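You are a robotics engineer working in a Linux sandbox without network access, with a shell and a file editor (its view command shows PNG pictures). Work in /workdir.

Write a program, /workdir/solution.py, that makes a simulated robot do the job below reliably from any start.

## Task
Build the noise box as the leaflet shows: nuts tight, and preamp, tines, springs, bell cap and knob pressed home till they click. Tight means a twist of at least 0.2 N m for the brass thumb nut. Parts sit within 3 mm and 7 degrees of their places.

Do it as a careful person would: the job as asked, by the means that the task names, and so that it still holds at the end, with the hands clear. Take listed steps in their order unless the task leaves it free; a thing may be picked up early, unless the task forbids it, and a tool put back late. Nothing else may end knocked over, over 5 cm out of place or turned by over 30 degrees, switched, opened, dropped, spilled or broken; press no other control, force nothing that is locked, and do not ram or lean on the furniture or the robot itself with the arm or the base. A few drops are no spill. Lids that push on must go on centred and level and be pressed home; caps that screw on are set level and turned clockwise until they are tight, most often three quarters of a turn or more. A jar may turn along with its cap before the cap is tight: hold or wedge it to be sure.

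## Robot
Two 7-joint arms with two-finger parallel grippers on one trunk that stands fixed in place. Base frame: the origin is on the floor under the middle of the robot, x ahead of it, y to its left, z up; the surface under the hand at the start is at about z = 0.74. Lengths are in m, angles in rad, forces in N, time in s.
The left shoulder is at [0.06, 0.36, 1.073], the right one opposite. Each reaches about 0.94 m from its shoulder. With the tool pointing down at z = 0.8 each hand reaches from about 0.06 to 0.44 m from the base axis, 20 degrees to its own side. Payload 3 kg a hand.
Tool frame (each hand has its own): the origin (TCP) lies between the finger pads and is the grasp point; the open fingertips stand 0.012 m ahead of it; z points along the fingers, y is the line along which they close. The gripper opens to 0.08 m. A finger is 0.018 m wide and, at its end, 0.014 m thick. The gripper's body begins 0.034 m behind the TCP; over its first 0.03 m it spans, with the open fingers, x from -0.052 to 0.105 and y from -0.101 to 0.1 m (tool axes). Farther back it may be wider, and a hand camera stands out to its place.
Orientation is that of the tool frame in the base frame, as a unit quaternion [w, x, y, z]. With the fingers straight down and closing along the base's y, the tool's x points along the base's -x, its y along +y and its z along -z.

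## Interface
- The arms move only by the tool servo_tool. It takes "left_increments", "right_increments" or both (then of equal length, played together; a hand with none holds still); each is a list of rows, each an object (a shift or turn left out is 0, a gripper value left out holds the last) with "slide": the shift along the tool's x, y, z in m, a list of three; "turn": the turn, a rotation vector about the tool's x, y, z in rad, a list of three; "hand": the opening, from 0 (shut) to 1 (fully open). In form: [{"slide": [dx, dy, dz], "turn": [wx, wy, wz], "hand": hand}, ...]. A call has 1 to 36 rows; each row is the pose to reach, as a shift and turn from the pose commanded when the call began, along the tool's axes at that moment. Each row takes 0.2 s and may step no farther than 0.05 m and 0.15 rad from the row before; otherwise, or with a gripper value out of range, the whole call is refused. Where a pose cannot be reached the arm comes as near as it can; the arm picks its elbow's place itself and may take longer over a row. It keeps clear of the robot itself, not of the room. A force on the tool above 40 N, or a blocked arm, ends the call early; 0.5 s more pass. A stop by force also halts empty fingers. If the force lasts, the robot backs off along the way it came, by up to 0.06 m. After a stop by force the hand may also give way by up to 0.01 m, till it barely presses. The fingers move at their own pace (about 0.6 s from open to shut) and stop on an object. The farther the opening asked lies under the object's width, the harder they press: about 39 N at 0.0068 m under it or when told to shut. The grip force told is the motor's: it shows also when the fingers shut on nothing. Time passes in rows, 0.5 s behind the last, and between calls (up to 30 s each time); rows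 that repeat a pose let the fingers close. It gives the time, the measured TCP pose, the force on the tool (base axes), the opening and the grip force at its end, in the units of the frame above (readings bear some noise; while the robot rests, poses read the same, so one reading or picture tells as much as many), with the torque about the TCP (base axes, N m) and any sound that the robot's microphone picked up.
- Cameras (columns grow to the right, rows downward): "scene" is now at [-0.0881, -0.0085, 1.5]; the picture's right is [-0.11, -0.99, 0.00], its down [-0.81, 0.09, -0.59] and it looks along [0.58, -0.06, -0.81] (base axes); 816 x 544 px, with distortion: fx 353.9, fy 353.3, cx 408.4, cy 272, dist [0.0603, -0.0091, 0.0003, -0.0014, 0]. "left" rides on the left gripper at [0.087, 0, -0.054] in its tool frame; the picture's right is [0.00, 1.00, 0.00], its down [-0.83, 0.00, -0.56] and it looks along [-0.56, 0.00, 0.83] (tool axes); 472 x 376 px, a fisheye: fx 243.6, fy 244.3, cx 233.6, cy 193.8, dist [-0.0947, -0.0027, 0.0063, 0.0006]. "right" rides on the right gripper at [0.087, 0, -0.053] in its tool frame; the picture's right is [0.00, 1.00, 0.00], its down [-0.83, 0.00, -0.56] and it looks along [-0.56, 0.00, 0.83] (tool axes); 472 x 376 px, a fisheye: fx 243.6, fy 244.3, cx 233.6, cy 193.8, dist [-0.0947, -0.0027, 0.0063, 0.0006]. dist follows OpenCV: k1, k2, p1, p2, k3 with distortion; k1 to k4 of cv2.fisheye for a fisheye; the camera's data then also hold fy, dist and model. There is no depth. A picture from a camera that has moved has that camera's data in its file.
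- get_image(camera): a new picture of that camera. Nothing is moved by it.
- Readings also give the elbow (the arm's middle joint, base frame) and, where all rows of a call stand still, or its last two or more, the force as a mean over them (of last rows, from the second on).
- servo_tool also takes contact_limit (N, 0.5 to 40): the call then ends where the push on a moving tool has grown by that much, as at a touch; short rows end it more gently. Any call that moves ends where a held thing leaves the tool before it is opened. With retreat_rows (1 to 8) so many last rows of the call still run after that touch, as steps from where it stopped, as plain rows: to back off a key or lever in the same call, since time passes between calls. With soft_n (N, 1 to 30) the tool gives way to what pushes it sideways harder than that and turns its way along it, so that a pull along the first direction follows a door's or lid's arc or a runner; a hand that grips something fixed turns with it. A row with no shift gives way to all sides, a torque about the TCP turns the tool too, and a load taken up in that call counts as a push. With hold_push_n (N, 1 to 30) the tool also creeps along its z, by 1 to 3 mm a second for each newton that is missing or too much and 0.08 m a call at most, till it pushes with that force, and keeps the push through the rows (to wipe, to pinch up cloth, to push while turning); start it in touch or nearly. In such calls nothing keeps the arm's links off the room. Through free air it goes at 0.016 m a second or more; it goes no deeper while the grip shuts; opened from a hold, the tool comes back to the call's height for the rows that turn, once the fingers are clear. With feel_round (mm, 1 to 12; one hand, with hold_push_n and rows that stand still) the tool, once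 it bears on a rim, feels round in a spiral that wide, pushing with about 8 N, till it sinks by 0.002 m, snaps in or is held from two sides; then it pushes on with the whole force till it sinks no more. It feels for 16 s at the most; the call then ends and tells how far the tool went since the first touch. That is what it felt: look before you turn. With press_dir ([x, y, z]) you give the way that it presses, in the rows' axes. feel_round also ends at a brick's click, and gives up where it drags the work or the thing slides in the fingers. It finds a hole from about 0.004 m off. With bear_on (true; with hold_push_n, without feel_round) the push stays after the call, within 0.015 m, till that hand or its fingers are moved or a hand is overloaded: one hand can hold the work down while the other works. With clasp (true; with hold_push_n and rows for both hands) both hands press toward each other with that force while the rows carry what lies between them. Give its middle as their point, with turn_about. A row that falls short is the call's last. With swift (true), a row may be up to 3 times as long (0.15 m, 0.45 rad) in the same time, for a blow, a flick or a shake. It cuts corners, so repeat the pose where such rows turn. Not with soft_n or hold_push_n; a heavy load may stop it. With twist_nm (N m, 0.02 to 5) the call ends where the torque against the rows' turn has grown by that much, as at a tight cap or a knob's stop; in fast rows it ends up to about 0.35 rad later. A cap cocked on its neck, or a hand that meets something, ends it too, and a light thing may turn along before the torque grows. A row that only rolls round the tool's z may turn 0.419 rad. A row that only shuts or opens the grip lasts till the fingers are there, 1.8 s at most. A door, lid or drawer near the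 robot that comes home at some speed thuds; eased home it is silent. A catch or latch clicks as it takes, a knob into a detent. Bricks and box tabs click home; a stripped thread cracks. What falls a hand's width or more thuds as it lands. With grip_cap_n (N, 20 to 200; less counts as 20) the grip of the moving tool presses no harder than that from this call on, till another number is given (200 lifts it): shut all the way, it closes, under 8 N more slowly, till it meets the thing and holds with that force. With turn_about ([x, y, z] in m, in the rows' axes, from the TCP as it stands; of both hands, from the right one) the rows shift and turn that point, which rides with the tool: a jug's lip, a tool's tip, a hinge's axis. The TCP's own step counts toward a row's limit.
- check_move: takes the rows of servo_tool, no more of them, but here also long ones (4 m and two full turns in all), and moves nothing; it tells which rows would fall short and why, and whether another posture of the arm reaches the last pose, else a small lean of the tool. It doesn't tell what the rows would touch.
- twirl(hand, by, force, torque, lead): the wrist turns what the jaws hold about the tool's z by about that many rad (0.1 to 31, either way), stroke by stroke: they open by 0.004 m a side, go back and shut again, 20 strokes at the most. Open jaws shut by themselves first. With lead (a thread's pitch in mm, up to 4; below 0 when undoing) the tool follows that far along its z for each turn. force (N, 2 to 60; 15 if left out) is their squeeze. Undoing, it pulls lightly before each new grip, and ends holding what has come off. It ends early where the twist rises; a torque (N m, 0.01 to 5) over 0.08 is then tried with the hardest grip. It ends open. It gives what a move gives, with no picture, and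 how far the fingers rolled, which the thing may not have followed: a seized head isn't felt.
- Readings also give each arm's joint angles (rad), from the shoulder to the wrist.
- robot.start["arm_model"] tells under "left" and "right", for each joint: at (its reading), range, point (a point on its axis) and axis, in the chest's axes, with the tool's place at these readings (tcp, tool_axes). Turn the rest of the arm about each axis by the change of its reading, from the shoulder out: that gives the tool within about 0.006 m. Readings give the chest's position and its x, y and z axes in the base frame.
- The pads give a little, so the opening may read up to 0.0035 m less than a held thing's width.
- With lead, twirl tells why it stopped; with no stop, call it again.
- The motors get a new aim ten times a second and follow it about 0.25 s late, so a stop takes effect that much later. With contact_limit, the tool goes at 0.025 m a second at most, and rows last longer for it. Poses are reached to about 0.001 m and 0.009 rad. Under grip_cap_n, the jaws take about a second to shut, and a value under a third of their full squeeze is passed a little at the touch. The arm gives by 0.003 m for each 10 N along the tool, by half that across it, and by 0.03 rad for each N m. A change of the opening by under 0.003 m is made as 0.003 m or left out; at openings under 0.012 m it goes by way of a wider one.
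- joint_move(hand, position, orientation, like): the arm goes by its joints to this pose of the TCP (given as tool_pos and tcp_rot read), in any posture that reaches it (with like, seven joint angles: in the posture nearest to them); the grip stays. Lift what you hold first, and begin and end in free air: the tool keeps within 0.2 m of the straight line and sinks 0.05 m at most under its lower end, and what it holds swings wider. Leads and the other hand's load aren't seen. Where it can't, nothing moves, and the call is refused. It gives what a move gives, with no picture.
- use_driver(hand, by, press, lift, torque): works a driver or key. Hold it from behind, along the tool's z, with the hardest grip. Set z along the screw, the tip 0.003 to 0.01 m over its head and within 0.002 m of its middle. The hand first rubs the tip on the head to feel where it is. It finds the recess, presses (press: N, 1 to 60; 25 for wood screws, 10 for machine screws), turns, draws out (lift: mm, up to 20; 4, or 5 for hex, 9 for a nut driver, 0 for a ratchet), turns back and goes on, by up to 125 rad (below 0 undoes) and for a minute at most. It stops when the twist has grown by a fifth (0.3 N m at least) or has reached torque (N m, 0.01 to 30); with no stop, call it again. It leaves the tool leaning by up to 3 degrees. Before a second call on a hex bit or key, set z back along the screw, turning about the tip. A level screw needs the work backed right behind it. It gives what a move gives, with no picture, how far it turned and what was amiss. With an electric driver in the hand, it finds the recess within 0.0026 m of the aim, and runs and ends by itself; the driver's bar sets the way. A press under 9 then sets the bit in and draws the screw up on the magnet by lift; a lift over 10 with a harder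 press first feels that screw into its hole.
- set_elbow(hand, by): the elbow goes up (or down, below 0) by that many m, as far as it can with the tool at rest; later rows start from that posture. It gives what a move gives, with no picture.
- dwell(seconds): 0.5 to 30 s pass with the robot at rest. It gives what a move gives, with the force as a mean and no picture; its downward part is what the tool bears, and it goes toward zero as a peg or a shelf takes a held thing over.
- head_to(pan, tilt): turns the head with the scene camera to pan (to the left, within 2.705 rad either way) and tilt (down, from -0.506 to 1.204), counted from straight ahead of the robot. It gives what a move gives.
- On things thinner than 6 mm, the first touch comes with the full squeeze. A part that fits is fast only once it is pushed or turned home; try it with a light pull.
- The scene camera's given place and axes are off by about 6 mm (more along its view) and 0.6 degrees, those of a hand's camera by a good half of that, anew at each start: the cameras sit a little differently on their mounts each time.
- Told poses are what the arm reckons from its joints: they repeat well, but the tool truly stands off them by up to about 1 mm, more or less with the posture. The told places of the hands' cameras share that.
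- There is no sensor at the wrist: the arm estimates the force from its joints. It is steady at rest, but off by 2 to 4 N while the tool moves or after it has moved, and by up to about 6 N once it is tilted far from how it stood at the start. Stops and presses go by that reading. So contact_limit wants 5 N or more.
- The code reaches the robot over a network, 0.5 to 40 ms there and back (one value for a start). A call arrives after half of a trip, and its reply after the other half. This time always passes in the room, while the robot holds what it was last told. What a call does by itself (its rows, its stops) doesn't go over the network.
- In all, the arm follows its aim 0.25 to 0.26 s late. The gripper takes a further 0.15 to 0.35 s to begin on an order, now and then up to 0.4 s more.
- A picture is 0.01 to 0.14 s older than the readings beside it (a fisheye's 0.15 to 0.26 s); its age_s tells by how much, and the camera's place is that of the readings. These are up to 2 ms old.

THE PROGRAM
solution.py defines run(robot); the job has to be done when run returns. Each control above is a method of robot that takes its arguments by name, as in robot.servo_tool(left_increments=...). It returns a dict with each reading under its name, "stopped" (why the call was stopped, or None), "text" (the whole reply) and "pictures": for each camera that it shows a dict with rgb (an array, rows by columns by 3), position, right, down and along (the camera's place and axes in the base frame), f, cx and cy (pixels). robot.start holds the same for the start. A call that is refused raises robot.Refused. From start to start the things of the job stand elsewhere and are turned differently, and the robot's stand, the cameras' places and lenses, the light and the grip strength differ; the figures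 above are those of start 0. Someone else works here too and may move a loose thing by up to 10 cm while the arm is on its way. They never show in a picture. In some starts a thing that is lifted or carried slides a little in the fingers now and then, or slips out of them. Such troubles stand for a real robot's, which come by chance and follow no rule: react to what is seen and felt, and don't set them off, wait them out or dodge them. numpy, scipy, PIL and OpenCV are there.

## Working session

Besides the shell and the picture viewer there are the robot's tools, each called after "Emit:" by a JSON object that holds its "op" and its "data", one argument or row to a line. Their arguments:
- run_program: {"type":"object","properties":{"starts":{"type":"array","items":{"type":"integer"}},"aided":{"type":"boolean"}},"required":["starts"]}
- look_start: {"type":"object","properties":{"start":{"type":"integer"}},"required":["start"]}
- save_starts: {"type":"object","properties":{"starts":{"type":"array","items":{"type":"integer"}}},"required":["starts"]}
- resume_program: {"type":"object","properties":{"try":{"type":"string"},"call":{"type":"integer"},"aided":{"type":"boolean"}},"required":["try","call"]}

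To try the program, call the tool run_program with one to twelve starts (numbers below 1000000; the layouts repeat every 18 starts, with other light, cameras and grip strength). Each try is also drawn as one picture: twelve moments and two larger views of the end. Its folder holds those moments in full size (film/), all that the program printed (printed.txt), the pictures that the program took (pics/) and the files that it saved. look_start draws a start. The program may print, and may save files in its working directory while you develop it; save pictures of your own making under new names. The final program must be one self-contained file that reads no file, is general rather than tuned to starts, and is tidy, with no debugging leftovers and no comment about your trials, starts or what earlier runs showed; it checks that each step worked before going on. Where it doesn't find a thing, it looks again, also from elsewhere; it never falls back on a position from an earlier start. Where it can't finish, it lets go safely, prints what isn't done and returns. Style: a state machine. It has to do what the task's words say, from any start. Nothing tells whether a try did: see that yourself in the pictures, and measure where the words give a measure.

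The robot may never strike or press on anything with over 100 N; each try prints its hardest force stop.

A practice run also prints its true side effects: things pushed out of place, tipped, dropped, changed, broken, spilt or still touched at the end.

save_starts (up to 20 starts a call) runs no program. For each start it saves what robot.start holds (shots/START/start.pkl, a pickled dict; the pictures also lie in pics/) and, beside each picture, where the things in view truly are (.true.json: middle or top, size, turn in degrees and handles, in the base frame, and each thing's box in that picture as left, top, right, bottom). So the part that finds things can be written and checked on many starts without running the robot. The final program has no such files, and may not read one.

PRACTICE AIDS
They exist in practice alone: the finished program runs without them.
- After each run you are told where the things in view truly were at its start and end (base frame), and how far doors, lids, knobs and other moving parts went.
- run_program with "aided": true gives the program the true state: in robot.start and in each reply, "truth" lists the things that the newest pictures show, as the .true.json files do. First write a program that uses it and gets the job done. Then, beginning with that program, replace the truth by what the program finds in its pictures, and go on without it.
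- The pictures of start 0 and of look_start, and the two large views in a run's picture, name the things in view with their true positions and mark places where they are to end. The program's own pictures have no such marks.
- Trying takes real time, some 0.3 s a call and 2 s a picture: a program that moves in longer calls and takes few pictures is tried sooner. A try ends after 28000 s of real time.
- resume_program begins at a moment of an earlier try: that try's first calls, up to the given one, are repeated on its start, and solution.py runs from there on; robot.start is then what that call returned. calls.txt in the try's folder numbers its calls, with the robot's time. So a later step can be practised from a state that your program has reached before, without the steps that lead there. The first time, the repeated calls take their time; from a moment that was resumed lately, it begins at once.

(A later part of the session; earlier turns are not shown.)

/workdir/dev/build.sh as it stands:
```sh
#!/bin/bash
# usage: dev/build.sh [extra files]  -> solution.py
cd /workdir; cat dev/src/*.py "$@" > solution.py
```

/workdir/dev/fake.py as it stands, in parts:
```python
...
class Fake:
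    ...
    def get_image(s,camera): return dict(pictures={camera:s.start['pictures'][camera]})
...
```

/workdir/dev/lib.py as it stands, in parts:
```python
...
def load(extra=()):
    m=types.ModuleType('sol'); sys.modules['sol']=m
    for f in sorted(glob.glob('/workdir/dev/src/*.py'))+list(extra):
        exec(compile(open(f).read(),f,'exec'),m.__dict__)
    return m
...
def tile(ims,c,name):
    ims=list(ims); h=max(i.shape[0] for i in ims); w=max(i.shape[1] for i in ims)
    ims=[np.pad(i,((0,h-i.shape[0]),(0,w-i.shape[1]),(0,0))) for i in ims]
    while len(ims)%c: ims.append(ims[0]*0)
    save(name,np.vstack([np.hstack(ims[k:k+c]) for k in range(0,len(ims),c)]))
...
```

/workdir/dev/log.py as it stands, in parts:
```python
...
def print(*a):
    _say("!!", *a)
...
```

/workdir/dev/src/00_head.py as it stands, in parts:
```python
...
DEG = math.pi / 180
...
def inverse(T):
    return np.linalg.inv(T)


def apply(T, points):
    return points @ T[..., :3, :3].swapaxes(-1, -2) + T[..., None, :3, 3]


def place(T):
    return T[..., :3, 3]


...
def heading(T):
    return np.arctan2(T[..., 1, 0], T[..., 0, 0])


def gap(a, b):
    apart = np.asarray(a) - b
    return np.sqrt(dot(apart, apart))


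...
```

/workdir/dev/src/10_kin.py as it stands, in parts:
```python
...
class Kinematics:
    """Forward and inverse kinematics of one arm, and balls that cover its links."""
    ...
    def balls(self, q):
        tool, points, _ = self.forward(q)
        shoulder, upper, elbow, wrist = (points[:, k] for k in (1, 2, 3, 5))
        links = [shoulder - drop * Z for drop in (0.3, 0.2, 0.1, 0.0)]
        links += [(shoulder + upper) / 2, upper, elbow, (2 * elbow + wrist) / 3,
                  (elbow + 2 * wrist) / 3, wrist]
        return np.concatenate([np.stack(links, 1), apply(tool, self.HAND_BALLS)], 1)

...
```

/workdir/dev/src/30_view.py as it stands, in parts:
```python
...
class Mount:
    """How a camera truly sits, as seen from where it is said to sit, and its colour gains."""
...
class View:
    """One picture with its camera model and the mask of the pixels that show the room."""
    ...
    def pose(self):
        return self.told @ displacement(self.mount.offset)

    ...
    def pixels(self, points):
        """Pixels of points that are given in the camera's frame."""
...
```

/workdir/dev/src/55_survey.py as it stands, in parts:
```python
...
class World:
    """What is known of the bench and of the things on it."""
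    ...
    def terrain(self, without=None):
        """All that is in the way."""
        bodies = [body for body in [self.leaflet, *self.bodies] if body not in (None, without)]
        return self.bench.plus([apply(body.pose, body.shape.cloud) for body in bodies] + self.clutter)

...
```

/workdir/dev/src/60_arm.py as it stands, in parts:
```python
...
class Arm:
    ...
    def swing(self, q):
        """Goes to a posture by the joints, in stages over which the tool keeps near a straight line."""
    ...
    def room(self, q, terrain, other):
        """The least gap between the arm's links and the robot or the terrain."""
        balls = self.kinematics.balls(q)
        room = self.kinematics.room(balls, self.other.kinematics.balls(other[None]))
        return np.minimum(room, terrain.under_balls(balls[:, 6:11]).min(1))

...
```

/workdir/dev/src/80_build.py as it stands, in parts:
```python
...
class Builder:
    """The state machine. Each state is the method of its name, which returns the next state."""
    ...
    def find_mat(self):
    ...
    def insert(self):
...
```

Emit:
{"op": "run_program", "data": {
  "starts": [0,1,2,3,4,5],
  "aided": true
}}

```text
start 0: the program ran to its end; ended at 89 s after 32 calls; force stops 0; side effects: pressed on leaflet ledge0 with the arm or base; picture: runs/021_start0/film.png
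truly, at the start (base frame, m): teal microphone puck middle [0.29, 0.179, 0.761], turned 25.0 degrees; block battery middle [0.318, 0.125, 0.757], turned -5.0 degrees; soundboard middle [0.526, 0.152, 0.776], turned 161.0 degrees; copper bell middle [0.376, -0.413, 0.758], turned 14.0 degrees; green preamp block middle [0.28, -0.034, 0.758], turned 116.0 degrees; brass thumb nut middle [0.285, -0.204, 0.756], turned -92.0 degrees; brass thumb nut middle [0.622, -0.058, 0.747], turned 118.0 degrees; brass thumb nut middle [0.289, -0.411, 0.756], turned 64.0 degrees; brass thumb nut middle [0.312, -0.364, 0.756], turned -102.0 degrees; coil spring middle [0.633, -0.252, 0.75], turned 131.0 degrees; coil spring middle [0.465, -0.383, 0.778], turned -89.0 degrees; coil spring middle [0.465, -0.441, 0.778], turned -89.0 degrees; red tine middle [0.547, -0.43, 0.809], turned -95.0 degrees; orange tine middle [0.547, -0.31, 0.804], turned -92.0 degrees; yellow tine middle [0.547, -0.51, 0.799], turned -89.0 degrees; green tine middle [0.547, -0.35, 0.794], turned -94.0 degrees
truly, at the end (base frame, m): teal microphone puck middle [0.29, 0.179, 0.761], turned 25.0 degrees; block battery middle [0.318, 0.125, 0.757], turned -5.0 degrees; soundboard middle [0.526, 0.152, 0.776], turned 161.0 degrees; copper bell middle [0.376, -0.413, 0.758], turned 14.0 degrees; green preamp block middle [0.28, -0.034, 0.758], turned 116.0 degrees; brass thumb nut middle [0.285, -0.204, 0.756], turned -92.0 degrees; brass thumb nut middle [0.622, -0.058, 0.747], turned 118.0 degrees; brass thumb nut middle [0.289, -0.411, 0.756], turned 64.0 degrees; brass thumb nut middle [0.312, -0.364, 0.756], turned -102.0 degrees; coil spring middle [0.633, -0.252, 0.75], turned 131.0 degrees;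 coil spring middle [0.465, -0.383, 0.778], turned -89.0 degrees; coil spring middle [0.465, -0.441, 0.778], turned -89.0 degrees; red tine middle [0.547, -0.43, 0.809], turned -95.0 degrees; orange tine middle [0.547, -0.31, 0.804], turned -92.0 degrees; yellow tine middle [0.547, -0.51, 0.799], turned -89.0 degrees; green tine middle [0.547, -0.35, 0.794], turned -94.0 degrees
25

start 1: the program ran to its end; ended at 263 s after 103 calls; force stops 0; side effects: none; picture: runs/021_start1/film.png
truly, at the start (base frame, m): teal microphone puck middle [0.444, -0.166, 0.761], turned 106.0 degrees; block battery middle [0.541, 0.089, 0.757], turned -6.0 degrees; soundboard middle [0.65, 0.078, 0.778], turned -91.0 degrees; copper bell middle [0.452, -0.43, 0.758], turned -37.0 degrees; green preamp block middle [0.428, -0.036, 0.758], turned -59.0 degrees; brass thumb nut middle [0.466, 0.196, 0.756], turned 162.0 degrees; brass thumb nut middle [0.791, -0.118, 0.747], turned 35.0 degrees; brass thumb nut middle [0.418, 0.071, 0.752], turned -163.0 degrees; brass thumb nut middle [0.754, -0.355, 0.749], turned -159.0 degrees; coil spring middle [0.72, -0.633, 0.749], turned 101.0 degrees; coil spring middle [0.615, -0.433, 0.778], turned -89.0 degrees; coil spring middle [0.615, -0.491, 0.778], turned -89.0 degrees; red tine middle [0.697, -0.48, 0.809], turned -95.0 degrees; orange tine middle [0.697, -0.36, 0.804], turned -92.0 degrees; yellow tine middle [0.697, -0.56, 0.799], turned -89.0 degrees; green tine middle [0.697, -0.4, 0.794], turned -94.0 degrees
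truly, at the end (base frame, m): teal microphone puck middle [0.444, -0.166, 0.761], turned 106.0 degrees; block battery middle [0.541, 0.089, 0.757], turned -6.0 degrees; soundboard middle [0.65, 0.078, 0.778], turned -91.0 degrees; copper bell middle [0.452, -0.43, 0.758], turned -37.0 degrees; green preamp block middle [0.428, -0.036, 0.758], turned -59.0 degrees; brass thumb nut middle [0.466, 0.196, 0.756], turned 162.0 degrees; brass thumb nut middle [0.791, -0.118, 0.747], turned 35.0 degrees; brass thumb nut middle [0.418, 0.071, 0.752], turned -163.0 degrees; brass thumb nut middle [0.754, -0.355, 0.749], turned -159.0 degrees; coil spring middle [0.72, -0.633, 0.749], turned 101.0 degrees; coil spring middle [0.615, -0.433, 0.778], turned -89.0 degrees; coil spring middle [0.615, -0.491, 0.778], turned -89.0 degrees; red tine middle [0.697, -0.48, 0.809], turned -95.0 degrees; orange tine middle [0.697, -0.36, 0.804], turned -92.0 degrees; yellow tine middle [0.697, -0.56, 0.799], turned -89.0 degrees; green tine middle [0.697, -0.4, 0.794], turned -94.0 degrees
79

start 2: the program ran to its end; ended at 267 s after 104 calls; force stops 1, the hardest at 40 N; side effects: none; picture: runs/021_start2/film.png
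truly, at the start (base frame, m): teal microphone puck middle [0.4, 0.088, 0.761], turned -93.0 degrees; block battery middle [0.468, 0.294, 0.757], turned -30.0 degrees; soundboard middle [0.612, 0.232, 0.778], turned 107.0 degrees; copper bell middle [0.389, -0.288, 0.758], turned -121.0 degrees; green preamp block middle [0.396, -0.094, 0.758], turned 30.0 degrees; brass thumb nut middle [0.382, -0.017, 0.756], turned 86.0 degrees; brass thumb nut middle [0.363, -0.158, 0.752], turned 89.0 degrees; brass thumb nut middle [0.728, -0.257, 0.747], turned 146.0 degrees; brass thumb nut middle [0.454, -0.394, 0.756], turned -12.0 degrees; coil spring middle [0.656, -0.522, 0.749], turned -106.0 degrees; coil spring middle [0.565, -0.333, 0.778], turned -89.0 degrees; coil spring middle [0.565, -0.391, 0.778], turned -89.0 degrees; red tine middle [0.647, -0.38, 0.809], turned -95.0 degrees; orange tine middle [0.647, -0.26, 0.804], turned -92.0 degrees; yellow tine middle [0.647, -0.46, 0.799], turned -89.0 degrees; green tine middle [0.647, -0.3, 0.794], turned -94.0 degrees
truly, at the end (base frame, m): teal microphone puck middle [0.4, 0.088, 0.761], turned -93.0 degrees; block battery middle [0.468, 0.294, 0.757], turned -30.0 degrees; soundboard middle [0.612, 0.232, 0.778], turned 107.0 degrees; copper bell middle [0.389, -0.288, 0.758], turned -121.0 degrees; green preamp block middle [0.396, -0.094, 0.758], turned 30.0 degrees; brass thumb nut middle [0.382, -0.017, 0.756], turned 86.0 degrees; brass thumb nut middle [0.363, -0.158, 0.752], turned 89.0 degrees; brass thumb nut middle [0.728, -0.257, 0.747], turned 146.0 degrees; brass thumb nut middle [0.454, -0.394, 0.756], turned -12.0 degrees; coil spring middle [0.656, -0.522, 0.749], turned -106.0 degrees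; coil spring middle [0.565, -0.333, 0.778], turned -89.0 degrees; coil spring middle [0.565, -0.391, 0.778], turned -89.0 degrees; red tine middle [0.647, -0.38, 0.809], turned -95.0 degrees; orange tine middle [0.647, -0.26, 0.804], turned -92.0 degrees; yellow tine middle [0.647, -0.46, 0.799], turned -89.0 degrees; green tine middle [0.647, -0.3, 0.794], turned -94.0 degrees
81

start 3: the program ran to its end; ended at 266 s after 99 calls; force stops 0; side effects: none; picture: runs/021_start3/film.png
truly, at the start (base frame, m): teal microphone puck middle [0.446, 0.256, 0.761], turned -173.0 degrees; block battery middle [0.433, 0.202, 0.757], turned -171.0 degrees; soundboard middle [0.635, 0.201, 0.778], turned -117.0 degrees; copper bell middle [0.73, -0.214, 0.749], turned 41.0 degrees; green preamp block middle [0.382, 0.045, 0.758], turned 83.0 degrees; brass thumb nut middle [0.366, -0.078, 0.751], turned 150.0 degrees; brass thumb nut middle [0.461, -0.332, 0.756], turned -22.0 degrees; brass thumb nut middle [0.364, -0.234, 0.749], turned 43.0 degrees; brass thumb nut middle [0.366, -0.309, 0.749], turned -20.0 degrees; coil spring middle [0.474, -0.525, 0.759], turned -24.0 degrees; coil spring middle [0.565, -0.383, 0.778], turned -89.0 degrees; coil spring middle [0.565, -0.441, 0.778], turned -89.0 degrees; red tine middle [0.647, -0.43, 0.809], turned -95.0 degrees; orange tine middle [0.647, -0.31, 0.804], turned -92.0 degrees; yellow tine middle [0.647, -0.51, 0.799], turned -89.0 degrees; green tine middle [0.647, -0.35, 0.794], turned -94.0 degrees
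truly, at the end (base frame, m): teal microphone puck middle [0.446, 0.256, 0.761], turned -173.0 degrees; block battery middle [0.433, 0.202, 0.757], turned -171.0 degrees; soundboard middle [0.635, 0.201, 0.778], turned -117.0 degrees; copper bell middle [0.73, -0.214, 0.749], turned 41.0 degrees; green preamp block middle [0.382, 0.045, 0.758], turned 83.0 degrees; brass thumb nut middle [0.366, -0.078, 0.751], turned 150.0 degrees; brass thumb nut middle [0.461, -0.332, 0.756], turned -22.0 degrees; brass thumb nut middle [0.364, -0.234, 0.749], turned 43.0 degrees; brass thumb nut middle [0.366, -0.309, 0.749], turned -20.0 degrees; coil spring middle [0.474, -0.525, 0.759], turned -24.0 degrees; coil spring middle [0.565, -0.383, 0.778], turned -89.0 degrees; coil spring middle [0.565, -0.441, 0.778], turned -89.0 degrees; red tine middle [0.647, -0.43, 0.809], turned -95.0 degrees; orange tine middle [0.647, -0.31, 0.804], turned -92.0 degrees; yellow tine middle [0.647, -0.51, 0.799], turned -89.0 degrees; green tine middle [0.647, -0.35, 0.794], turned -94.0 degrees
75

start 4: the program ran to its end; ended at 262 s after 100 calls; force stops 0; side effects: none; picture: runs/021_start4/film.png
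truly, at the start (base frame, m): teal microphone puck middle [0.462, -0.092, 0.757], turned 180.0 degrees; block battery middle [0.495, 0.092, 0.757], turned 176.0 degrees; soundboard middle [0.7, 0.078, 0.778], turned -91.0 degrees; copper bell middle [0.516, -0.55, 0.758], turned 137.0 degrees; green preamp block middle [0.57, 0.174, 0.758], turned 113.0 degrees; brass thumb nut middle [0.815, -0.237, 0.747], turned -176.0 degrees; brass thumb nut middle [0.583, 0.063, 0.756], turned 67.0 degrees; brass thumb nut middle [0.492, -0.257, 0.756], turned -157.0 degrees; brass thumb nut middle [0.813, -0.424, 0.747], turned 162.0 degrees; coil spring middle [0.442, -0.497, 0.749], turned 75.0 degrees; coil spring middle [0.665, -0.433, 0.778], turned -89.0 degrees; coil spring middle [0.665, -0.491, 0.778], turned -89.0 degrees; red tine middle [0.747, -0.48, 0.809], turned -95.0 degrees; orange tine middle [0.747, -0.36, 0.804], turned -92.0 degrees; yellow tine middle [0.747, -0.56, 0.799], turned -89.0 degrees; green tine middle [0.747, -0.4, 0.794], turned -94.0 degrees
truly, at the end (base frame, m): teal microphone puck middle [0.462, -0.092, 0.757], turned 180.0 degrees; block battery middle [0.495, 0.092, 0.757], turned 176.0 degrees; soundboard middle [0.7, 0.078, 0.778], turned -91.0 degrees; copper bell middle [0.516, -0.55, 0.758], turned 137.0 degrees; green preamp block middle [0.57, 0.174, 0.758], turned 113.0 degrees; brass thumb nut middle [0.815, -0.237, 0.747], turned -176.0 degrees; brass thumb nut middle [0.583, 0.063, 0.756], turned 67.0 degrees; brass thumb nut middle [0.492, -0.257, 0.756], turned -157.0 degrees; brass thumb nut middle [0.813, -0.424, 0.747], turned 162.0 degrees; coil spring middle [0.442, -0.497, 0.749], turned 75.0 degrees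; coil spring middle [0.665, -0.433, 0.778], turned -89.0 degrees; coil spring middle [0.665, -0.491, 0.778], turned -89.0 degrees; red tine middle [0.747, -0.48, 0.809], turned -95.0 degrees; orange tine middle [0.747, -0.36, 0.804], turned -92.0 degrees; yellow tine middle [0.747, -0.56, 0.799], turned -89.0 degrees; green tine middle [0.747, -0.4, 0.794], turned -94.0 degrees
81

start 5: the program ran to its end; ended at 267 s after 101 calls; force stops 0; side effects: none; picture: runs/021_start5/film.png
truly, at the start (base frame, m): teal microphone puck middle [0.253, 0.199, 0.752], turned 91.0 degrees; block battery middle [0.314, 0.241, 0.757], turned 67.0 degrees; soundboard middle [0.483, 0.266, 0.778], turned 67.0 degrees; copper bell middle [0.293, -0.467, 0.758], turned 130.0 degrees; green preamp block middle [0.27, -0.036, 0.757], turned -62.0 degrees; brass thumb nut middle [0.441, -0.281, 0.756], turned 72.0 degrees; brass thumb nut middle [0.25, -0.325, 0.747], turned 150.0 degrees; brass thumb nut middle [0.298, -0.379, 0.756], turned -5.0 degrees; brass thumb nut middle [0.265, -0.117, 0.749], turned 23.0 degrees; coil spring middle [0.293, -0.197, 0.759], turned 17.0 degrees; coil spring middle [0.465, -0.333, 0.778], turned -89.0 degrees; coil spring middle [0.465, -0.391, 0.778], turned -89.0 degrees; red tine middle [0.547, -0.38, 0.809], turned -95.0 degrees; orange tine middle [0.547, -0.26, 0.804], turned -92.0 degrees; yellow tine middle [0.547, -0.46, 0.799], turned -89.0 degrees; green tine middle [0.547, -0.3, 0.794], turned -94.0 degrees
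truly, at the end (base frame, m): teal microphone puck middle [0.253, 0.199, 0.752], turned 91.0 degrees; block battery middle [0.314, 0.241, 0.757], turned 67.0 degrees; soundboard middle [0.483, 0.266, 0.778], turned 67.0 degrees; copper bell middle [0.293, -0.467, 0.758], turned 130.0 degrees; green preamp block middle [0.27, -0.036, 0.757], turned -62.0 degrees; brass thumb nut middle [0.441, -0.281, 0.756], turned 72.0 degrees; brass thumb nut middle [0.25, -0.325, 0.747], turned 150.0 degrees; brass thumb nut middle [0.298, -0.379, 0.756], turned -5.0 degrees; brass thumb nut middle [0.265, -0.117, 0.749], turned 23.0 degrees; coil spring middle [0.293, -0.197, 0.759], turned 17.0 degrees; coil spring middle [0.465, -0.333, 0.778], turned -89.0 degrees; coil spring middle [0.465, -0.391, 0.778], turned -89.0 degrees; red tine middle [0.547, -0.38, 0.809], turned -95.0 degrees; orange tine middle [0.547, -0.26, 0.804], turned -92.0 degrees; yellow tine middle [0.547, -0.46, 0.799], turned -89.0 degrees; green tine middle [0.547, -0.3, 0.794], turned -94.0 degrees
82
```

```bash
cd /workdir; cat > dev/t_jm.py <<'EOF'
import sys; sys.path.insert(0,'/workdir/dev')
from lib import *
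class R:
    def __init__(s,st): s.start=st
good=[]
for f in sorted(glob.glob(f'/workdir/runs/{sys.argv[1]}*/jm.pkl')):
    d=pickle.load(open(f,'rb')); K={k:Kinematics(d['start'],k) for k in ('left','right')}
    for i,e in enumerate(d['rec']):
        k=K[e['side']]; o=K['left' if e['side']=='right' else 'right']; path=np.linspace(e['q0'],e['like'],21); b=k.balls(path); room=k.room(b,o.balls(e['other'][None]))
        err=np.abs(e['q']-e['like']).max() if 'q' in e else -1
        if err>0.12 or err<0 or e.get('stopped'): print(f[14:24],i,e['side'][0],'room %.3f end %.3f'%(room.min(),room[-1]),'\n   from',e['q0'].round(2),'\n   like',e['like'].round(2),'\n   got ',e['q'].round(2) if 'q' in e else e['refused'][:200],(e.get('stopped') or '')[:100])
        else: good.append((room.min(),room[-1],err,*e['like']))
G=np.array(good); print(len(G),'good; room',np.sort(G[:,0])[:20],'\nend',np.sort(G[:,1])[:12],'err',np.percentile(G[:,2],[50,90,99])); print(G[:,3:].min(0),G[:,3:].max(0))
EOF
python dev/t_jm.py 021
```

```text
021_start0 2 l room 0.073 end 0.118 
   from [ 0.02  0.57  0.7   1.76 -0.69  1.8  -3.43] 
   like [ 0.69  0.02 -0.03  2.24  0.    0.89  1.4 ] 
   got  [ 0.55  0.02  0.11  2.24 -0.    0.89  1.4 ] 
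021_start0 5 l room 0.112 end 0.112 
   from [ 0.76  0.14  0.15  2.23 -0.03  0.77 -2.96] 
   like [ 0.17  0.06  0.06  2.37  0.48  1.46 -2.73] 
   got  [ 0.36  0.06 -0.13  2.37  0.48  1.46 -2.73] 
021_start0 9 l room 0.101 end 0.143 
   from [ 1.    0.02 -0.03  2.37 -0.1   1.15 -0.17] 
   like [ 0.34 -0.01  0.03  2.47  0.23  1.04 -2.76] 
   got  [ 0.66 -0.01 -0.3   2.47  0.23  1.04 -2.76] 
021_start0 24 r room 0.031 end 0.065 
   from [ 1.04 -0.28 -0.63  2.11 -0.45  1.87 -1.64] 
   like [ 1.   -1.26 -1.06  2.82 -0.94  1.82 -3.  ] 
   got  [ 1.03 -0.49 -0.73  2.27 -0.55  1.84 -1.94] stopped (right hand): the arm was blocked (forearm on something outside); the commanded pose is now 
021_start1 47 l room 0.124 end 0.126 
   from [ 0.25  0.35 -0.02  1.95  0.01  0.84 -0.44] 
   like [ 0.2  -0.01  0.01  2.38  0.    0.78  1.8 ] 
   got  [ 0.33 -0.01 -0.12  2.38 -0.01  0.77  1.81] 
021_start2 4 l room 0.128 end 0.165 
   from [ 0.45  0.11 -0.06  2.22  0.01  0.82  0.24] 
   like [ 0.32  0.41  0.04  2.15 -0.34 -0.28 -2.92] 
   got  [ 0.39  0.41 -0.08  2.13 -0.55 -0.29 -2.7 ] 
021_start2 28 r room 0.088 end 0.114 
   from [ 0.7   0.15 -0.86  2.18  0.3   1.32  0.39] 
   like [-0.4  -0.75  0.    2.2   0.    1.2  -0.79] 
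   got  [ 0.3  -0.19 -0.55  2.19  0.18  1.27 -0.05] stopped (right hand): the force on the tool passed its limit at 40 N (the readings are from after th
021_start2 42 r room 0.086 end 0.115 
   from [ 1.78  0.4  -0.68  2.03 -0.21  0.68  1.43] 
   like [ 0.36  0.02  0.02  2.33 -0.15  1.63 -3.28] 
   got  [ 0.63  0.02 -0.26  2.33 -0.14  1.63 -3.28] 
021_start2 45 r room 0.112 end 0.140 
   from [ 1.24  0.55 -0.16  1.69 -0.89  1.1  -1.09] 
   like [ 0.22 -0.04  0.    2.44  0.    0.74  0.84] 
   got  [ 0.35 -0.04 -0.13  2.44 -0.    0.74  0.85] 
021_start2 47 r room 0.095 end 0.136 
   from [ 1.14  0.44 -0.08  1.87 -0.34  0.51 -2.34] 
   like [-0.18 -0.    0.54  2.2   0.1   0.69 -0.32] 
   got  [-0.01  0.    0.37  2.19  0.09  0.7  -0.32] 
021_start2 64 l room 0.127 end 0.127 
   from [ 0.32 -0.03  0.01  2.37  0.    0.8   0.41] 
   like [ 0.68  0.    0.06  2.36  0.58  0.75 -1.72] 
   got  [ 0.53  0.    0.22  2.37  0.58  0.75 -1.72] 
021_start2 70 l room 0.113 end 0.152 
   from [ 0.06  0.23  0.67  2.17 -0.36  1.64 -3.3 ] 
   like [ 0.08  0.01  0.    2.4  -0.08  1.13 -3.27] 
   got  [-0.04  0.    0.13  2.4  -0.07  1.13 -3.28] 
021_start3 23 r room 0.080 end 0.080 
   from [-0.38 -0.75 -0.01  2.2  -0.02  1.2  -0.77] 
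   like [ 0.48  0.12 -0.19  1.58 -0.07  1.59 -0.68] 
   got  [ 0.33  0.11 -0.03  1.58 -0.09  1.59 -0.67] 
021_start3 28 r room 0.109 end 0.120 
   from [ 1.04 -0.32 -1.    2.5  -0.36  0.84 -3.08] 
   like [ 0.5  -0.   -0.07  2.45 -0.94  1.15 -0.76] 
   got  [ 0.71 -0.   -0.28  2.45 -0.94  1.15 -0.75] 
021_start3 31 r room 0.121 end 0.132 
   from [ 0.67  0.15  0.08  2.15 -0.02  0.83 -2.78] 
   like [-0.49 -0.09  0.01  2.43  0.    0.8   0.98] 
   got  [-0.37 -0.09 -0.11  2.43 -0.01  0.8   0.99] 
021_start3 41 r room 0.072 end 0.106 
   from [-0.46  0.42  0.06  1.87  0.6   1.48  0.64] 
   like [ 0.27  0.05  0.05  2.33  0.56  1.47 -2.63] 
   got  [ 0.08  0.05  0.24  2.32  0.55  1.47 -2.62] 
021_start3 70 r room 0.069 end 0.119 
   from [ 0.54  0.4   0.12  1.85  0.36  1.66 -2.71] 
   like [-0.27  0.02  0.08  2.42  0.95  1.14  0.78] 
   got  [-0.07  0.02 -0.13  2.41  0.95  1.15  0.77] 
021_start4 35 r room 0.138 end 0.142 
   from [ 0.03  0.09 -0.02  2.3   0.    0.75  0.64] 
   like [ 1.86  0.52 -1.04  2.18 -0.04 -0.07 -2.5 ] 
   got  [ 1.84  0.51 -1.04  2.17 -0.19 -0.07 -2.37] 
021_start4 51 l room 0.125 end 0.125 
   from [ 0.63  0.07 -0.08  2.42 -2.12  0.32 -0.75] 
   like [ 0.3   0.01 -0.01  2.35  0.    0.78  1.4 ] 
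   got  [ 0.43  0.01 -0.14  2.35  0.01  0.78  1.4 ] 
021_start5 4 l room 0.017 end 0.017 
   from [ 0.64 -0.32  0.02  2.64 -0.31  1.12 -0.62] 
   like [ 1.29  0.95  0.    0.96 -0.39  1.03  1.15] 
   got  it found no way there; nothing moved 
021_start5 21 r room 0.047 end 0.064 
   from [ 1.01  0.47  0.12  1.6   0.22  1.37 -2.46] 
   like [ 0.21 -0.02 -0.    2.49 -0.06  1.52 -0.05] 
   got  [ 0.37 -0.03 -0.16  2.49 -0.06  1.52 -0.04] 
021_start5 54 l room 0.088 end 0.147 
   from [ 1.61 -0.39 -0.78  2.82 -0.46  0.65 -3.02] 
   like [ 0.82  0.04 -0.06  2.42 -0.6   0.41  1.15] 
   got  [ 1.02  0.04 -0.26  2.43 -0.59  0.4   1.14] 
021_start5 67 r room 0.128 end 0.130 
   from [ 0.64  0.57  0.12  1.67  0.37  0.65 -1.05] 
   like [ 0.04 -0.08  0.66  2.16  0.6   0.83  0.22] 
   got  [ 0.19 -0.08  0.51  2.16  0.58  0.82  0.23] 
400 good; room [0.004 0.005 0.011 0.015 0.02  0.02  0.026 0.027 0.031 0.032 0.032 0.032 0.033 0.036 0.036 0.036 0.036 0.037 0.037 0.04 ] 
end [0.005 0.013 0.015 0.02  0.027 0.03  0.032 0.034 0.036 0.036 0.036 0.037] err [0.022 0.054 0.098]
[-1.526 -0.832 -1.997  0.701 -2.117 -0.422 -3.419] [2.709 1.413 1.461 2.837 1.362 2.196 1.804]
```

```bash
cd /workdir; cat > dev/t_jm2.py <<'EOF'
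import sys; sys.path.insert(0,'/workdir/dev')
from lib import *
for f,i in (('021_start0',24),('021_start2',28)):
    d=pickle.load(open(f'/workdir/runs/{f}/jm.pkl','rb')); K={k:Kinematics(d['start'],k) for k in ('left','right')}; e=d['rec'][i]; k=K[e['side']]
    print(f,'mat',place(d['mat']),heading(d['mat'])/DEG,'other',e['other'])
    for q in (e['q0'],e['q']):
        b=k.balls(q[None])[0]; print((apply(inverse(d['mat']),b)[4:]*1e3).round(0).astype(int).tolist())
    o=K['left'].balls(e['other'][None])[0]; print('left',(apply(inverse(d['mat']),o)[4:]*1e3).round(0).astype(int).tolist())
    print([ (x['side'],x['like'].round(2).tolist()) for x in d['rec'][i-1:i+3]])
EOF
python dev/t_jm2.py
```

```text
021_start0 mat [ 0.425 -0.134  0.749] -90.32369995117189 other [ 0.419 -0.75  -0.014  2.201 -0.009  1.199 -0.777]
[[266, -386, 476], [305, -408, 627], [274, -334, 646], [217, -217, 633], [160, -99, 621], [103, 18, 608], [76, 85, 557], [118, 53, 491], [171, -19, 488], [119, 83, 407], [216, 82, 464], [172, 12, 404]]
[[292, -401, 464], [356, -439, 603], [337, -364, 632], [286, -244, 618], [235, -124, 604], [184, -5, 590], [155, 63, 541], [192, 30, 472], [259, -29, 467], [173, 46, 386], [275, 73, 424], [239, -13, 382]]
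left [[-535, -467, 440], [-578, -565, 555], [-555, -510, 612], [-507, -396, 654], [-459, -281, 697], [-411, -167, 739], [-380, -95, 779], [-364, -58, 704], [-383, 25, 679], [-325, -94, 633], [-432, -60, 623], [-344, -11, 607]]
[('right', [1.1, -0.29, -0.68, 2.11, -0.46, 1.88, -1.62]), ('right', [1.0, -1.26, -1.06, 2.82, -0.94, 1.82, -3.0])]
021_start2 mat [ 0.547 -0.089  0.749] -89.490718126297 other [ 0.403 -0.75  -0.002  2.201 -0.002  1.199 -0.787]
[[252, -471, 480], [237, -453, 637], [252, -372, 629], [278, -260, 566], [304, -148, 504], [329, -36, 442], [353, 39, 401], [331, 6, 325], [264, 31, 272], [370, -60, 281], [263, -74, 314], [303, -36, 228]]
[[275, -517, 479], [284, -545, 634], [305, -467, 647], [333, -343, 616], [361, -219, 584], [389, -95, 552], [413, -12, 535], [388, -19, 454], [307, -5, 421], [436, -42, 383], [350, -108, 413], [355, -28, 350]]
left [[-497, -582, 439], [-540, -680, 555], [-516, -625, 611], [-466, -511, 654], [-417, -398, 697], [-368, -284, 739], [-337, -212, 779], [-321, -175, 704], [-338, -92, 679], [-282, -211, 632], [-389, -176, 624], [-300, -128, 607]]
[('right', [0.74, 0.15, -0.91, 2.19, 0.3, 1.32, 0.39]), ('right', [-0.4, -0.75, 0.0, 2.2, 0.0, 1.2, -0.79]), ('right', [0.31, 0.4, 0.01, 1.78, -0.01, 0.96, -1.69]), ('right', [0.0, -0.25, 0.0, 1.9, 0.0, 1.0, -0.79])]
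```

View /workdir/runs/021_start0/film.png

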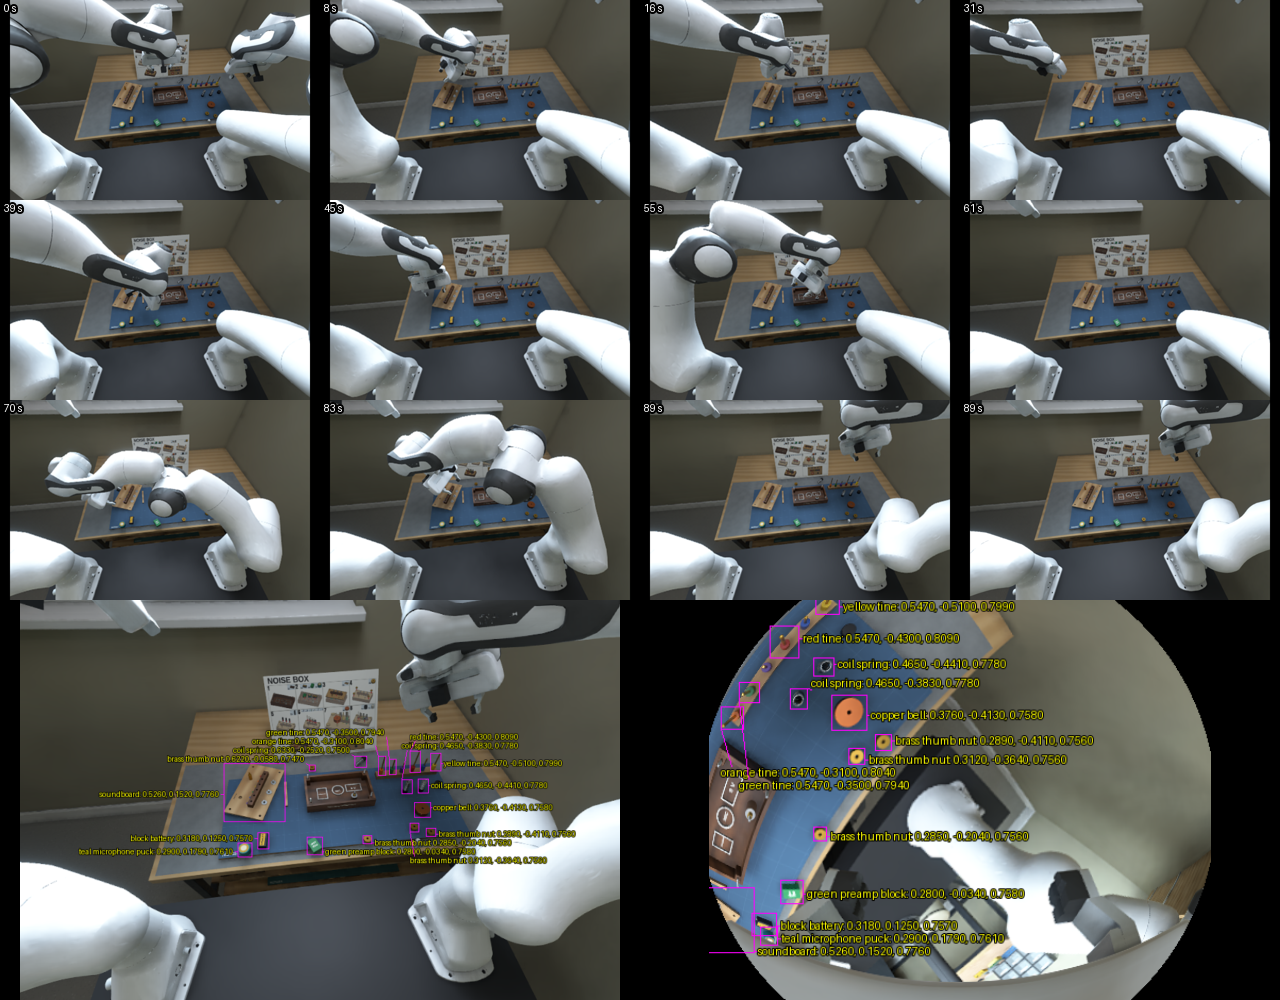

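```bash
cd /workdir; cat > dev/x12.py <<'EOF'

def run(robot):
    B = Builder(robot); W = World(B.find_mat()); t = W.terrain()
    for a in B.arms: a.swing(np.array([1.3 * a.outward * 0 + 0.0, 0.35, 0, 2.0, 0, 0.8, -0.8]))
    for pan, tl in ((0, 0.1), (-0.9, 0.1), (0.9, 0.1), (-1.8, 0.2), (0, -0.45), (-0.9, -0.45)):
        robot.head_to(pan=pan, tilt=tl); robot.get_image(camera="scene")
EOF
dev/build.sh dev/x12.py
```

```text
(no output)
```

Emit:
{"op": "run_program", "data": {
  "starts": [0],
  "aided": true
}}

```text
start 0: the program ran to its end; ended at 18 s after 14 calls; force stops 0; side effects: none; picture: runs/022_start0/film.png
truly, at the start (base frame, m): teal microphone puck middle [0.29, 0.179, 0.761], turned 25.0 degrees; block battery middle [0.318, 0.125, 0.757], turned -5.0 degrees; soundboard middle [0.526, 0.152, 0.776], turned 161.0 degrees; copper bell middle [0.376, -0.413, 0.758], turned 14.0 degrees; green preamp block middle [0.28, -0.034, 0.758], turned 116.0 degrees; brass thumb nut middle [0.285, -0.204, 0.756], turned -92.0 degrees; brass thumb nut middle [0.622, -0.058, 0.747], turned 118.0 degrees; brass thumb nut middle [0.289, -0.411, 0.756], turned 64.0 degrees; brass thumb nut middle [0.312, -0.364, 0.756], turned -102.0 degrees; coil spring middle [0.633, -0.252, 0.75], turned 131.0 degrees; coil spring middle [0.465, -0.383, 0.778], turned -89.0 degrees; coil spring middle [0.465, -0.441, 0.778], turned -89.0 degrees; red tine middle [0.547, -0.43, 0.809], turned -95.0 degrees; orange tine middle [0.547, -0.31, 0.804], turned -92.0 degrees; yellow tine middle [0.547, -0.51, 0.799], turned -89.0 degrees; green tine middle [0.547, -0.35, 0.794], turned -94.0 degrees
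truly, at the end (base frame, m): teal microphone puck middle [0.29, 0.179, 0.761], turned 25.0 degrees; block battery middle [0.318, 0.125, 0.757], turned -5.0 degrees; soundboard middle [0.526, 0.152, 0.776], turned 161.0 degrees; copper bell middle [0.376, -0.413, 0.758], turned 14.0 degrees; green preamp block middle [0.28, -0.034, 0.758], turned 116.0 degrees; brass thumb nut middle [0.285, -0.204, 0.756], turned -92.0 degrees; brass thumb nut middle [0.622, -0.058, 0.747], turned 118.0 degrees; brass thumb nut middle [0.289, -0.411, 0.756], turned 64.0 degrees; brass thumb nut middle [0.312, -0.364, 0.756], turned -102.0 degrees; coil spring middle [0.633, -0.252, 0.75], turned 131.0 degrees; coil spring middle [0.465, -0.383, 0.778], turned -89.0 degrees; coil spring middle [0.465, -0.441, 0.778], turned -89.0 degrees; red tine middle [0.547, -0.43, 0.809], turned -95.0 degrees; orange tine middle [0.547, -0.31, 0.804], turned -92.0 degrees; yellow tine middle [0.547, -0.51, 0.799], turned -89.0 degrees; green tine middle [0.547, -0.35, 0.794], turned -94.0 degrees
```

```bash
cd /workdir; ls runs/022_start0/pics; python - <<'EOF'
import sys; sys.path.insert(0,'dev')
from lib import *
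F=sorted(glob.glob('runs/022_start0/pics/*scene.png'))[-6:]
tile([cv2.resize(cv2.imread(f)[...,::-1],None,fx=.7,fy=.7) for f in F],2,'a.png')
EOF
```

```text
000_left.json
000_left.png
000_right.json
000_right.png
000_scene.json
000_scene.png
005_scene.json
005_scene.png
007_scene.json
007_scene.png
009_scene.json
009_scene.png
011_scene.json
011_scene.png
013_scene.json
013_scene.png
015_scene.json
015_scene.png
```

View /workdir/tmp/a.png

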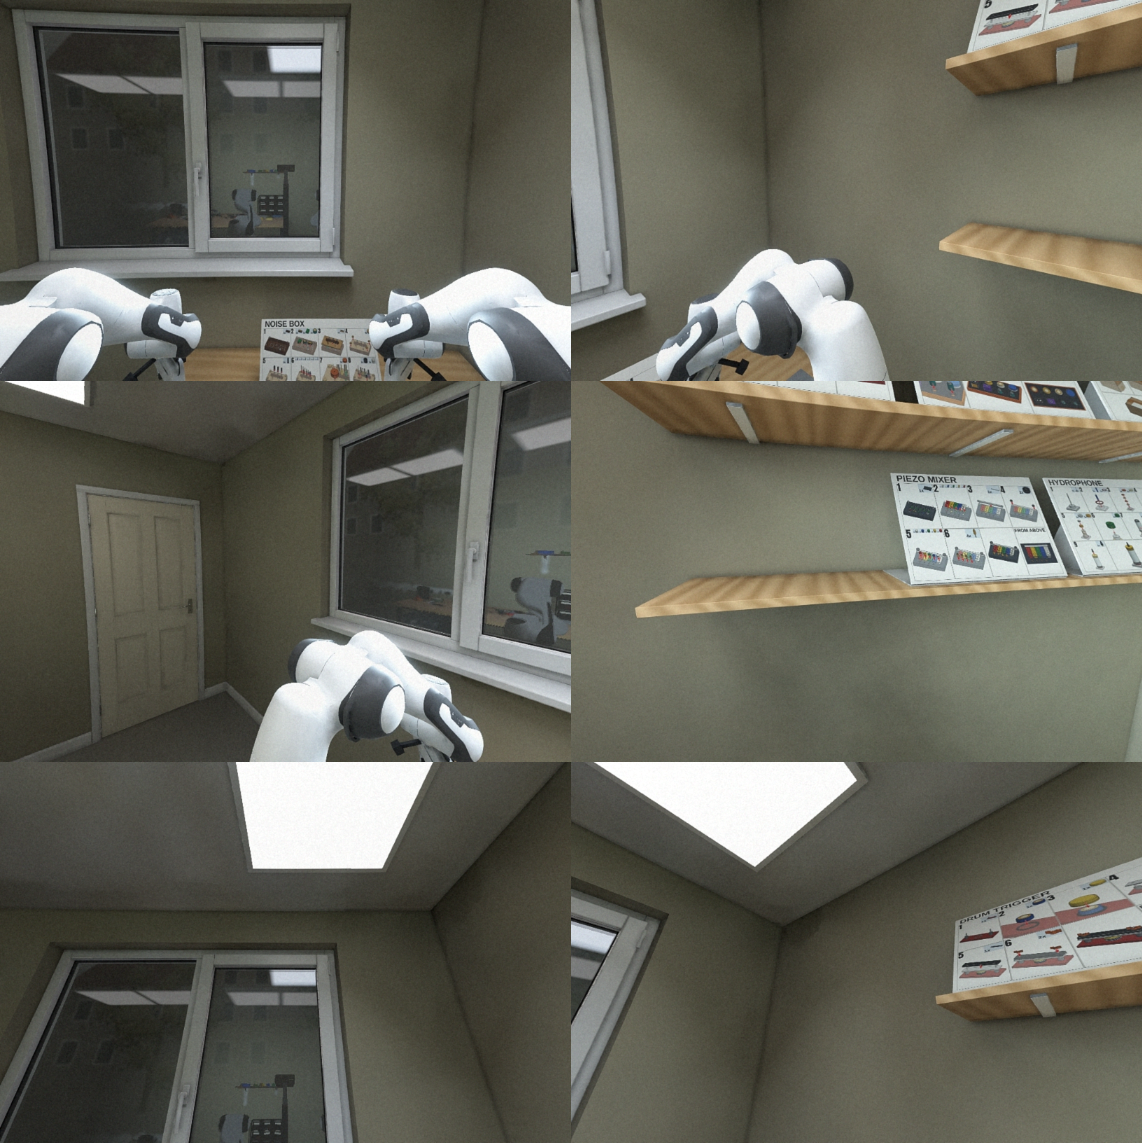

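```bash
cd /workdir; python - <<'EOF'
import sys; sys.path.insert(0,'dev')
from lib import *
from scipy.optimize import least_squares
F=sorted(glob.glob('runs/022_start0/pics/*scene.png'))[-6:]
def V(f):
    p=json.load(open(f[:-3]+'json')); p['rgb']=cv2.imread(f)[...,::-1]; return View(p,Mount())
def ray(v,u,w):
    r=least_squares(lambda x:v.pixels(np.array([x[0],x[1],1.0]))-[u,w],[0,0]).x; return place(v.pose),v.pose[:3,:3]@np.array([*r,1])
mat=np.array([0.425,-0.134]); wall=-0.134-0.645
def onwall(v,u,w):
    o,d=ray(v,u,w); return o+d*(wall-o[1])/d[1]
def atz(v,u,w,z):
    o,d=ray(v,u,w); return o+d*(z-o[2])/d[2]
a,b=V(F[1]),V(F[3]); print(place(a.pose),place(b.pose))
t=lambda x,y,ox,oy:((x-ox)/.7,(y-oy)/.7)
p=onwall(a,*t(970,223,571,0)); print('back top corner',p,'front top corner',atz(a,*t(940,240,571,0),p[2]),'front edge',atz(a,*t(1141,275,571,0),p[2]))
p=onwall(b,*t(703,577,571,381)); print('back top corner',p,'front top corner',atz(b,*t(636,606,571,381),p[2]),'front edge',atz(b,*t(1141,576,571,381),p[2]))
p=onwall(a,*t(975,95,571,0)); print('upper back bottom',p,atz(a,*t(947,69,571,0),p[2]))
print('corner',onwall(a,*t(765,100,571,0)))
c=V(F[0]); o,d=ray(c,*t(352,272,0,0)); print('sill ray',o,d,[o+d*(x-o[0])/d[0] for x in (0.9,1.0)])
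tile([cv2.imread(F[1])[250:450,450:816,::-1],cv2.imread(F[3])[200:400,40:406,::-1]],2,'a.png')
EOF
```

```text
[-0.103 -0.077  1.578] [-0.186 -0.096  1.568]
back top corner [ 0.068 -0.779  1.425] front top corner [ 0.074 -0.577  1.425] front edge [-0.195 -0.597  1.425]
back top corner [ 0.046 -0.779  1.43 ] front top corner [ 0.072 -0.567  1.43 ] front edge [-1.008 -0.548  1.43 ]
upper back bottom [ 0.072 -0.779  1.755] [ 0.068 -0.561  1.755]
corner [ 1.015 -0.779  1.89 ]
sill ray [-0.066  0.     1.578] [ 0.963 -0.264 -0.425] [array([ 0.9  , -0.264,  1.152]), array([ 1.   , -0.292,  1.108])]
```

```bash
cd /workdir; cat > dev/t_jm3.py <<'EOF'
import sys; sys.path.insert(0,'/workdir/dev')
from lib import *
def ledge(mat,balls):
    p=apply(inverse(mat),balls); return gap(np.maximum((np.array([0.435,-0.355,0.655])-p)*[1,-1,1],0),0)-Kinematics.RADII
for f in sorted(glob.glob(f'/workdir/runs/021*/jm.pkl')):
    d=pickle.load(open(f,'rb')); K=Kinematics(d['start'],'right'); out=[]
    for i,e in enumerate(d['rec']):
        if e['side']=='right' and 'q' in e:
            path=np.linspace(e['q0'],e['like'] if e.get('stopped') else e['q'],21); g=ledge(d['mat'],K.balls(path))
            if e.get('stopped'): print('  STOP',i,(g.min(1)*1e3).round(0),g.argmin(1))
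            else: out.append((round(g.min()*1e3),int(g.min(0).argmin())))
    print(f[14:24],place(d['mat']),sorted(out)[:8])
# all right-arm postures seen in earlier full runs
for f in sorted(glob.glob('/workdir/runs/01[89]*/snap.pkl')):
    d=pickle.load(open(f,'rb')); K=Kinematics(d['start'],'right'); S=[x for x in d['snaps'] if x['side']=='right']; mat=S[-1]['world']['mat']
    g=ledge(mat,K.balls(np.array([x['q'] for x in S]))).min(1); print(f[14:26],place(mat)[:2],(np.sort(g)[:6]*1e3).round(0))
EOF
python dev/t_jm3.py
```

```text
  STOP 24 [ 53.  42.  27.  13.  -1. -14. -25. -33. -39. -39. -36. -28. -18.  -7.   6.  18.  32.  46.  60.  75.  90.] [5 5 6 6 6 6 6 6 6 6 6 6 6 6 6 6 6 6 6 6 6]
021_start0 [ 0.425 -0.134  0.749] [(53, 5), (75, 6), (75, 6), (100, 6), (104, 8), (108, 6), (133, 5), (169, 5)]
021_start1 [ 0.585 -0.185  0.749] [(-9, 6), (-7, 6), (71, 6), (71, 6), (82, 9), (91, 9), (91, 14), (91, 14)]
  STOP 28 [80. 69. 58. 49. 42. 35. 30. 27. 25. 25. 27. 27. 18.  7.  2.  1.  6. 15. 26. 20. 20.] [6 6 6 6 6 6 6 6 6 6 7 7 8 8 8 8 8 8 8 9 9]
021_start2 [ 0.547 -0.089  0.749] [(-20, 6), (-19, 6), (-14, 5), (-14, 5), (-4, 6), (-1, 6), (0, 8), (3, 5)]
021_start3 [ 0.541 -0.136  0.749] [(27, 6), (30, 6), (30, 6), (33, 5), (54, 5), (55, 6), (55, 6), (62, 9)]
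021_start4 [ 0.632 -0.187  0.749] [(-9, 6), (3, 6), (20, 6), (20, 6), (43, 9), (44, 9), (47, 9), (61, 9)]
021_start5 [ 0.451 -0.079  0.749] [(-25, 5), (-25, 5), (-21, 5), (-21, 5), (6, 5), (6, 5), (25, 5), (25, 5)]
018_start235 [ 0.585 -0.189] [ 96. 148. 164. 188. 195. 205.]
018_start236 [ 0.535 -0.09 ] [28. 51. 51. 54. 69. 97.]
018_start237 [ 0.535 -0.139] [ 64. 111. 116. 118. 120. 125.]
018_start239 [ 0.435 -0.09 ] [47. 66. 82. 83. 84. 86.]
018_start241 [ 0.535 -0.09 ] [ 26.  70.  92.  96.  99. 100.]
018_start242 [ 0.535 -0.09 ] [19. 36. 68. 74. 86. 91.]
018_start243 [ 0.585 -0.089] [ 29.  79. 111. 118. 118. 129.]
018_start244 [ 0.585 -0.14 ] [ 64. 114. 116. 116. 120. 122.]
019_start253 [ 0.586 -0.191] [ 50.  71.  81.  85. 101. 104.]
019_start254 [ 0.535 -0.089] [26. 27. 32. 44. 53. 53.]
019_start255 [ 0.535 -0.141] [10. 69. 79. 85. 85. 86.]
019_start257 [ 0.434 -0.089] [32. 35. 51. 59. 61. 65.]
019_start259 [ 0.535 -0.09 ] [21. 22. 33. 52. 54. 55.]
019_start263 [ 0.636 -0.09 ] [-26.   8.  15.  20.  22.  26.]
019_start264 [ 0.485 -0.138] [37. 57. 58. 62. 73. 74.]
019_start265 [ 0.585 -0.141] [67. 82. 84. 87. 90. 92.]
```

```bash
cd /workdir; cat > dev/x12.py <<'EOF'

def run(robot):
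    B = Builder(robot)
    B.arms[1].swing(np.array([0.0, 0.35, 0, 2.0, 0, 0.8, -0.8]) if B.arms[1].q[0] > 9 else B.arms[1].q)
    for pan, tl in ((-1.1, 0.15), (-1.8, 0.2)):
        robot.head_to(pan=pan, tilt=tl); robot.get_image(camera="scene")
EOF
dev/build.sh dev/x12.py
```

```text
(no output)
```

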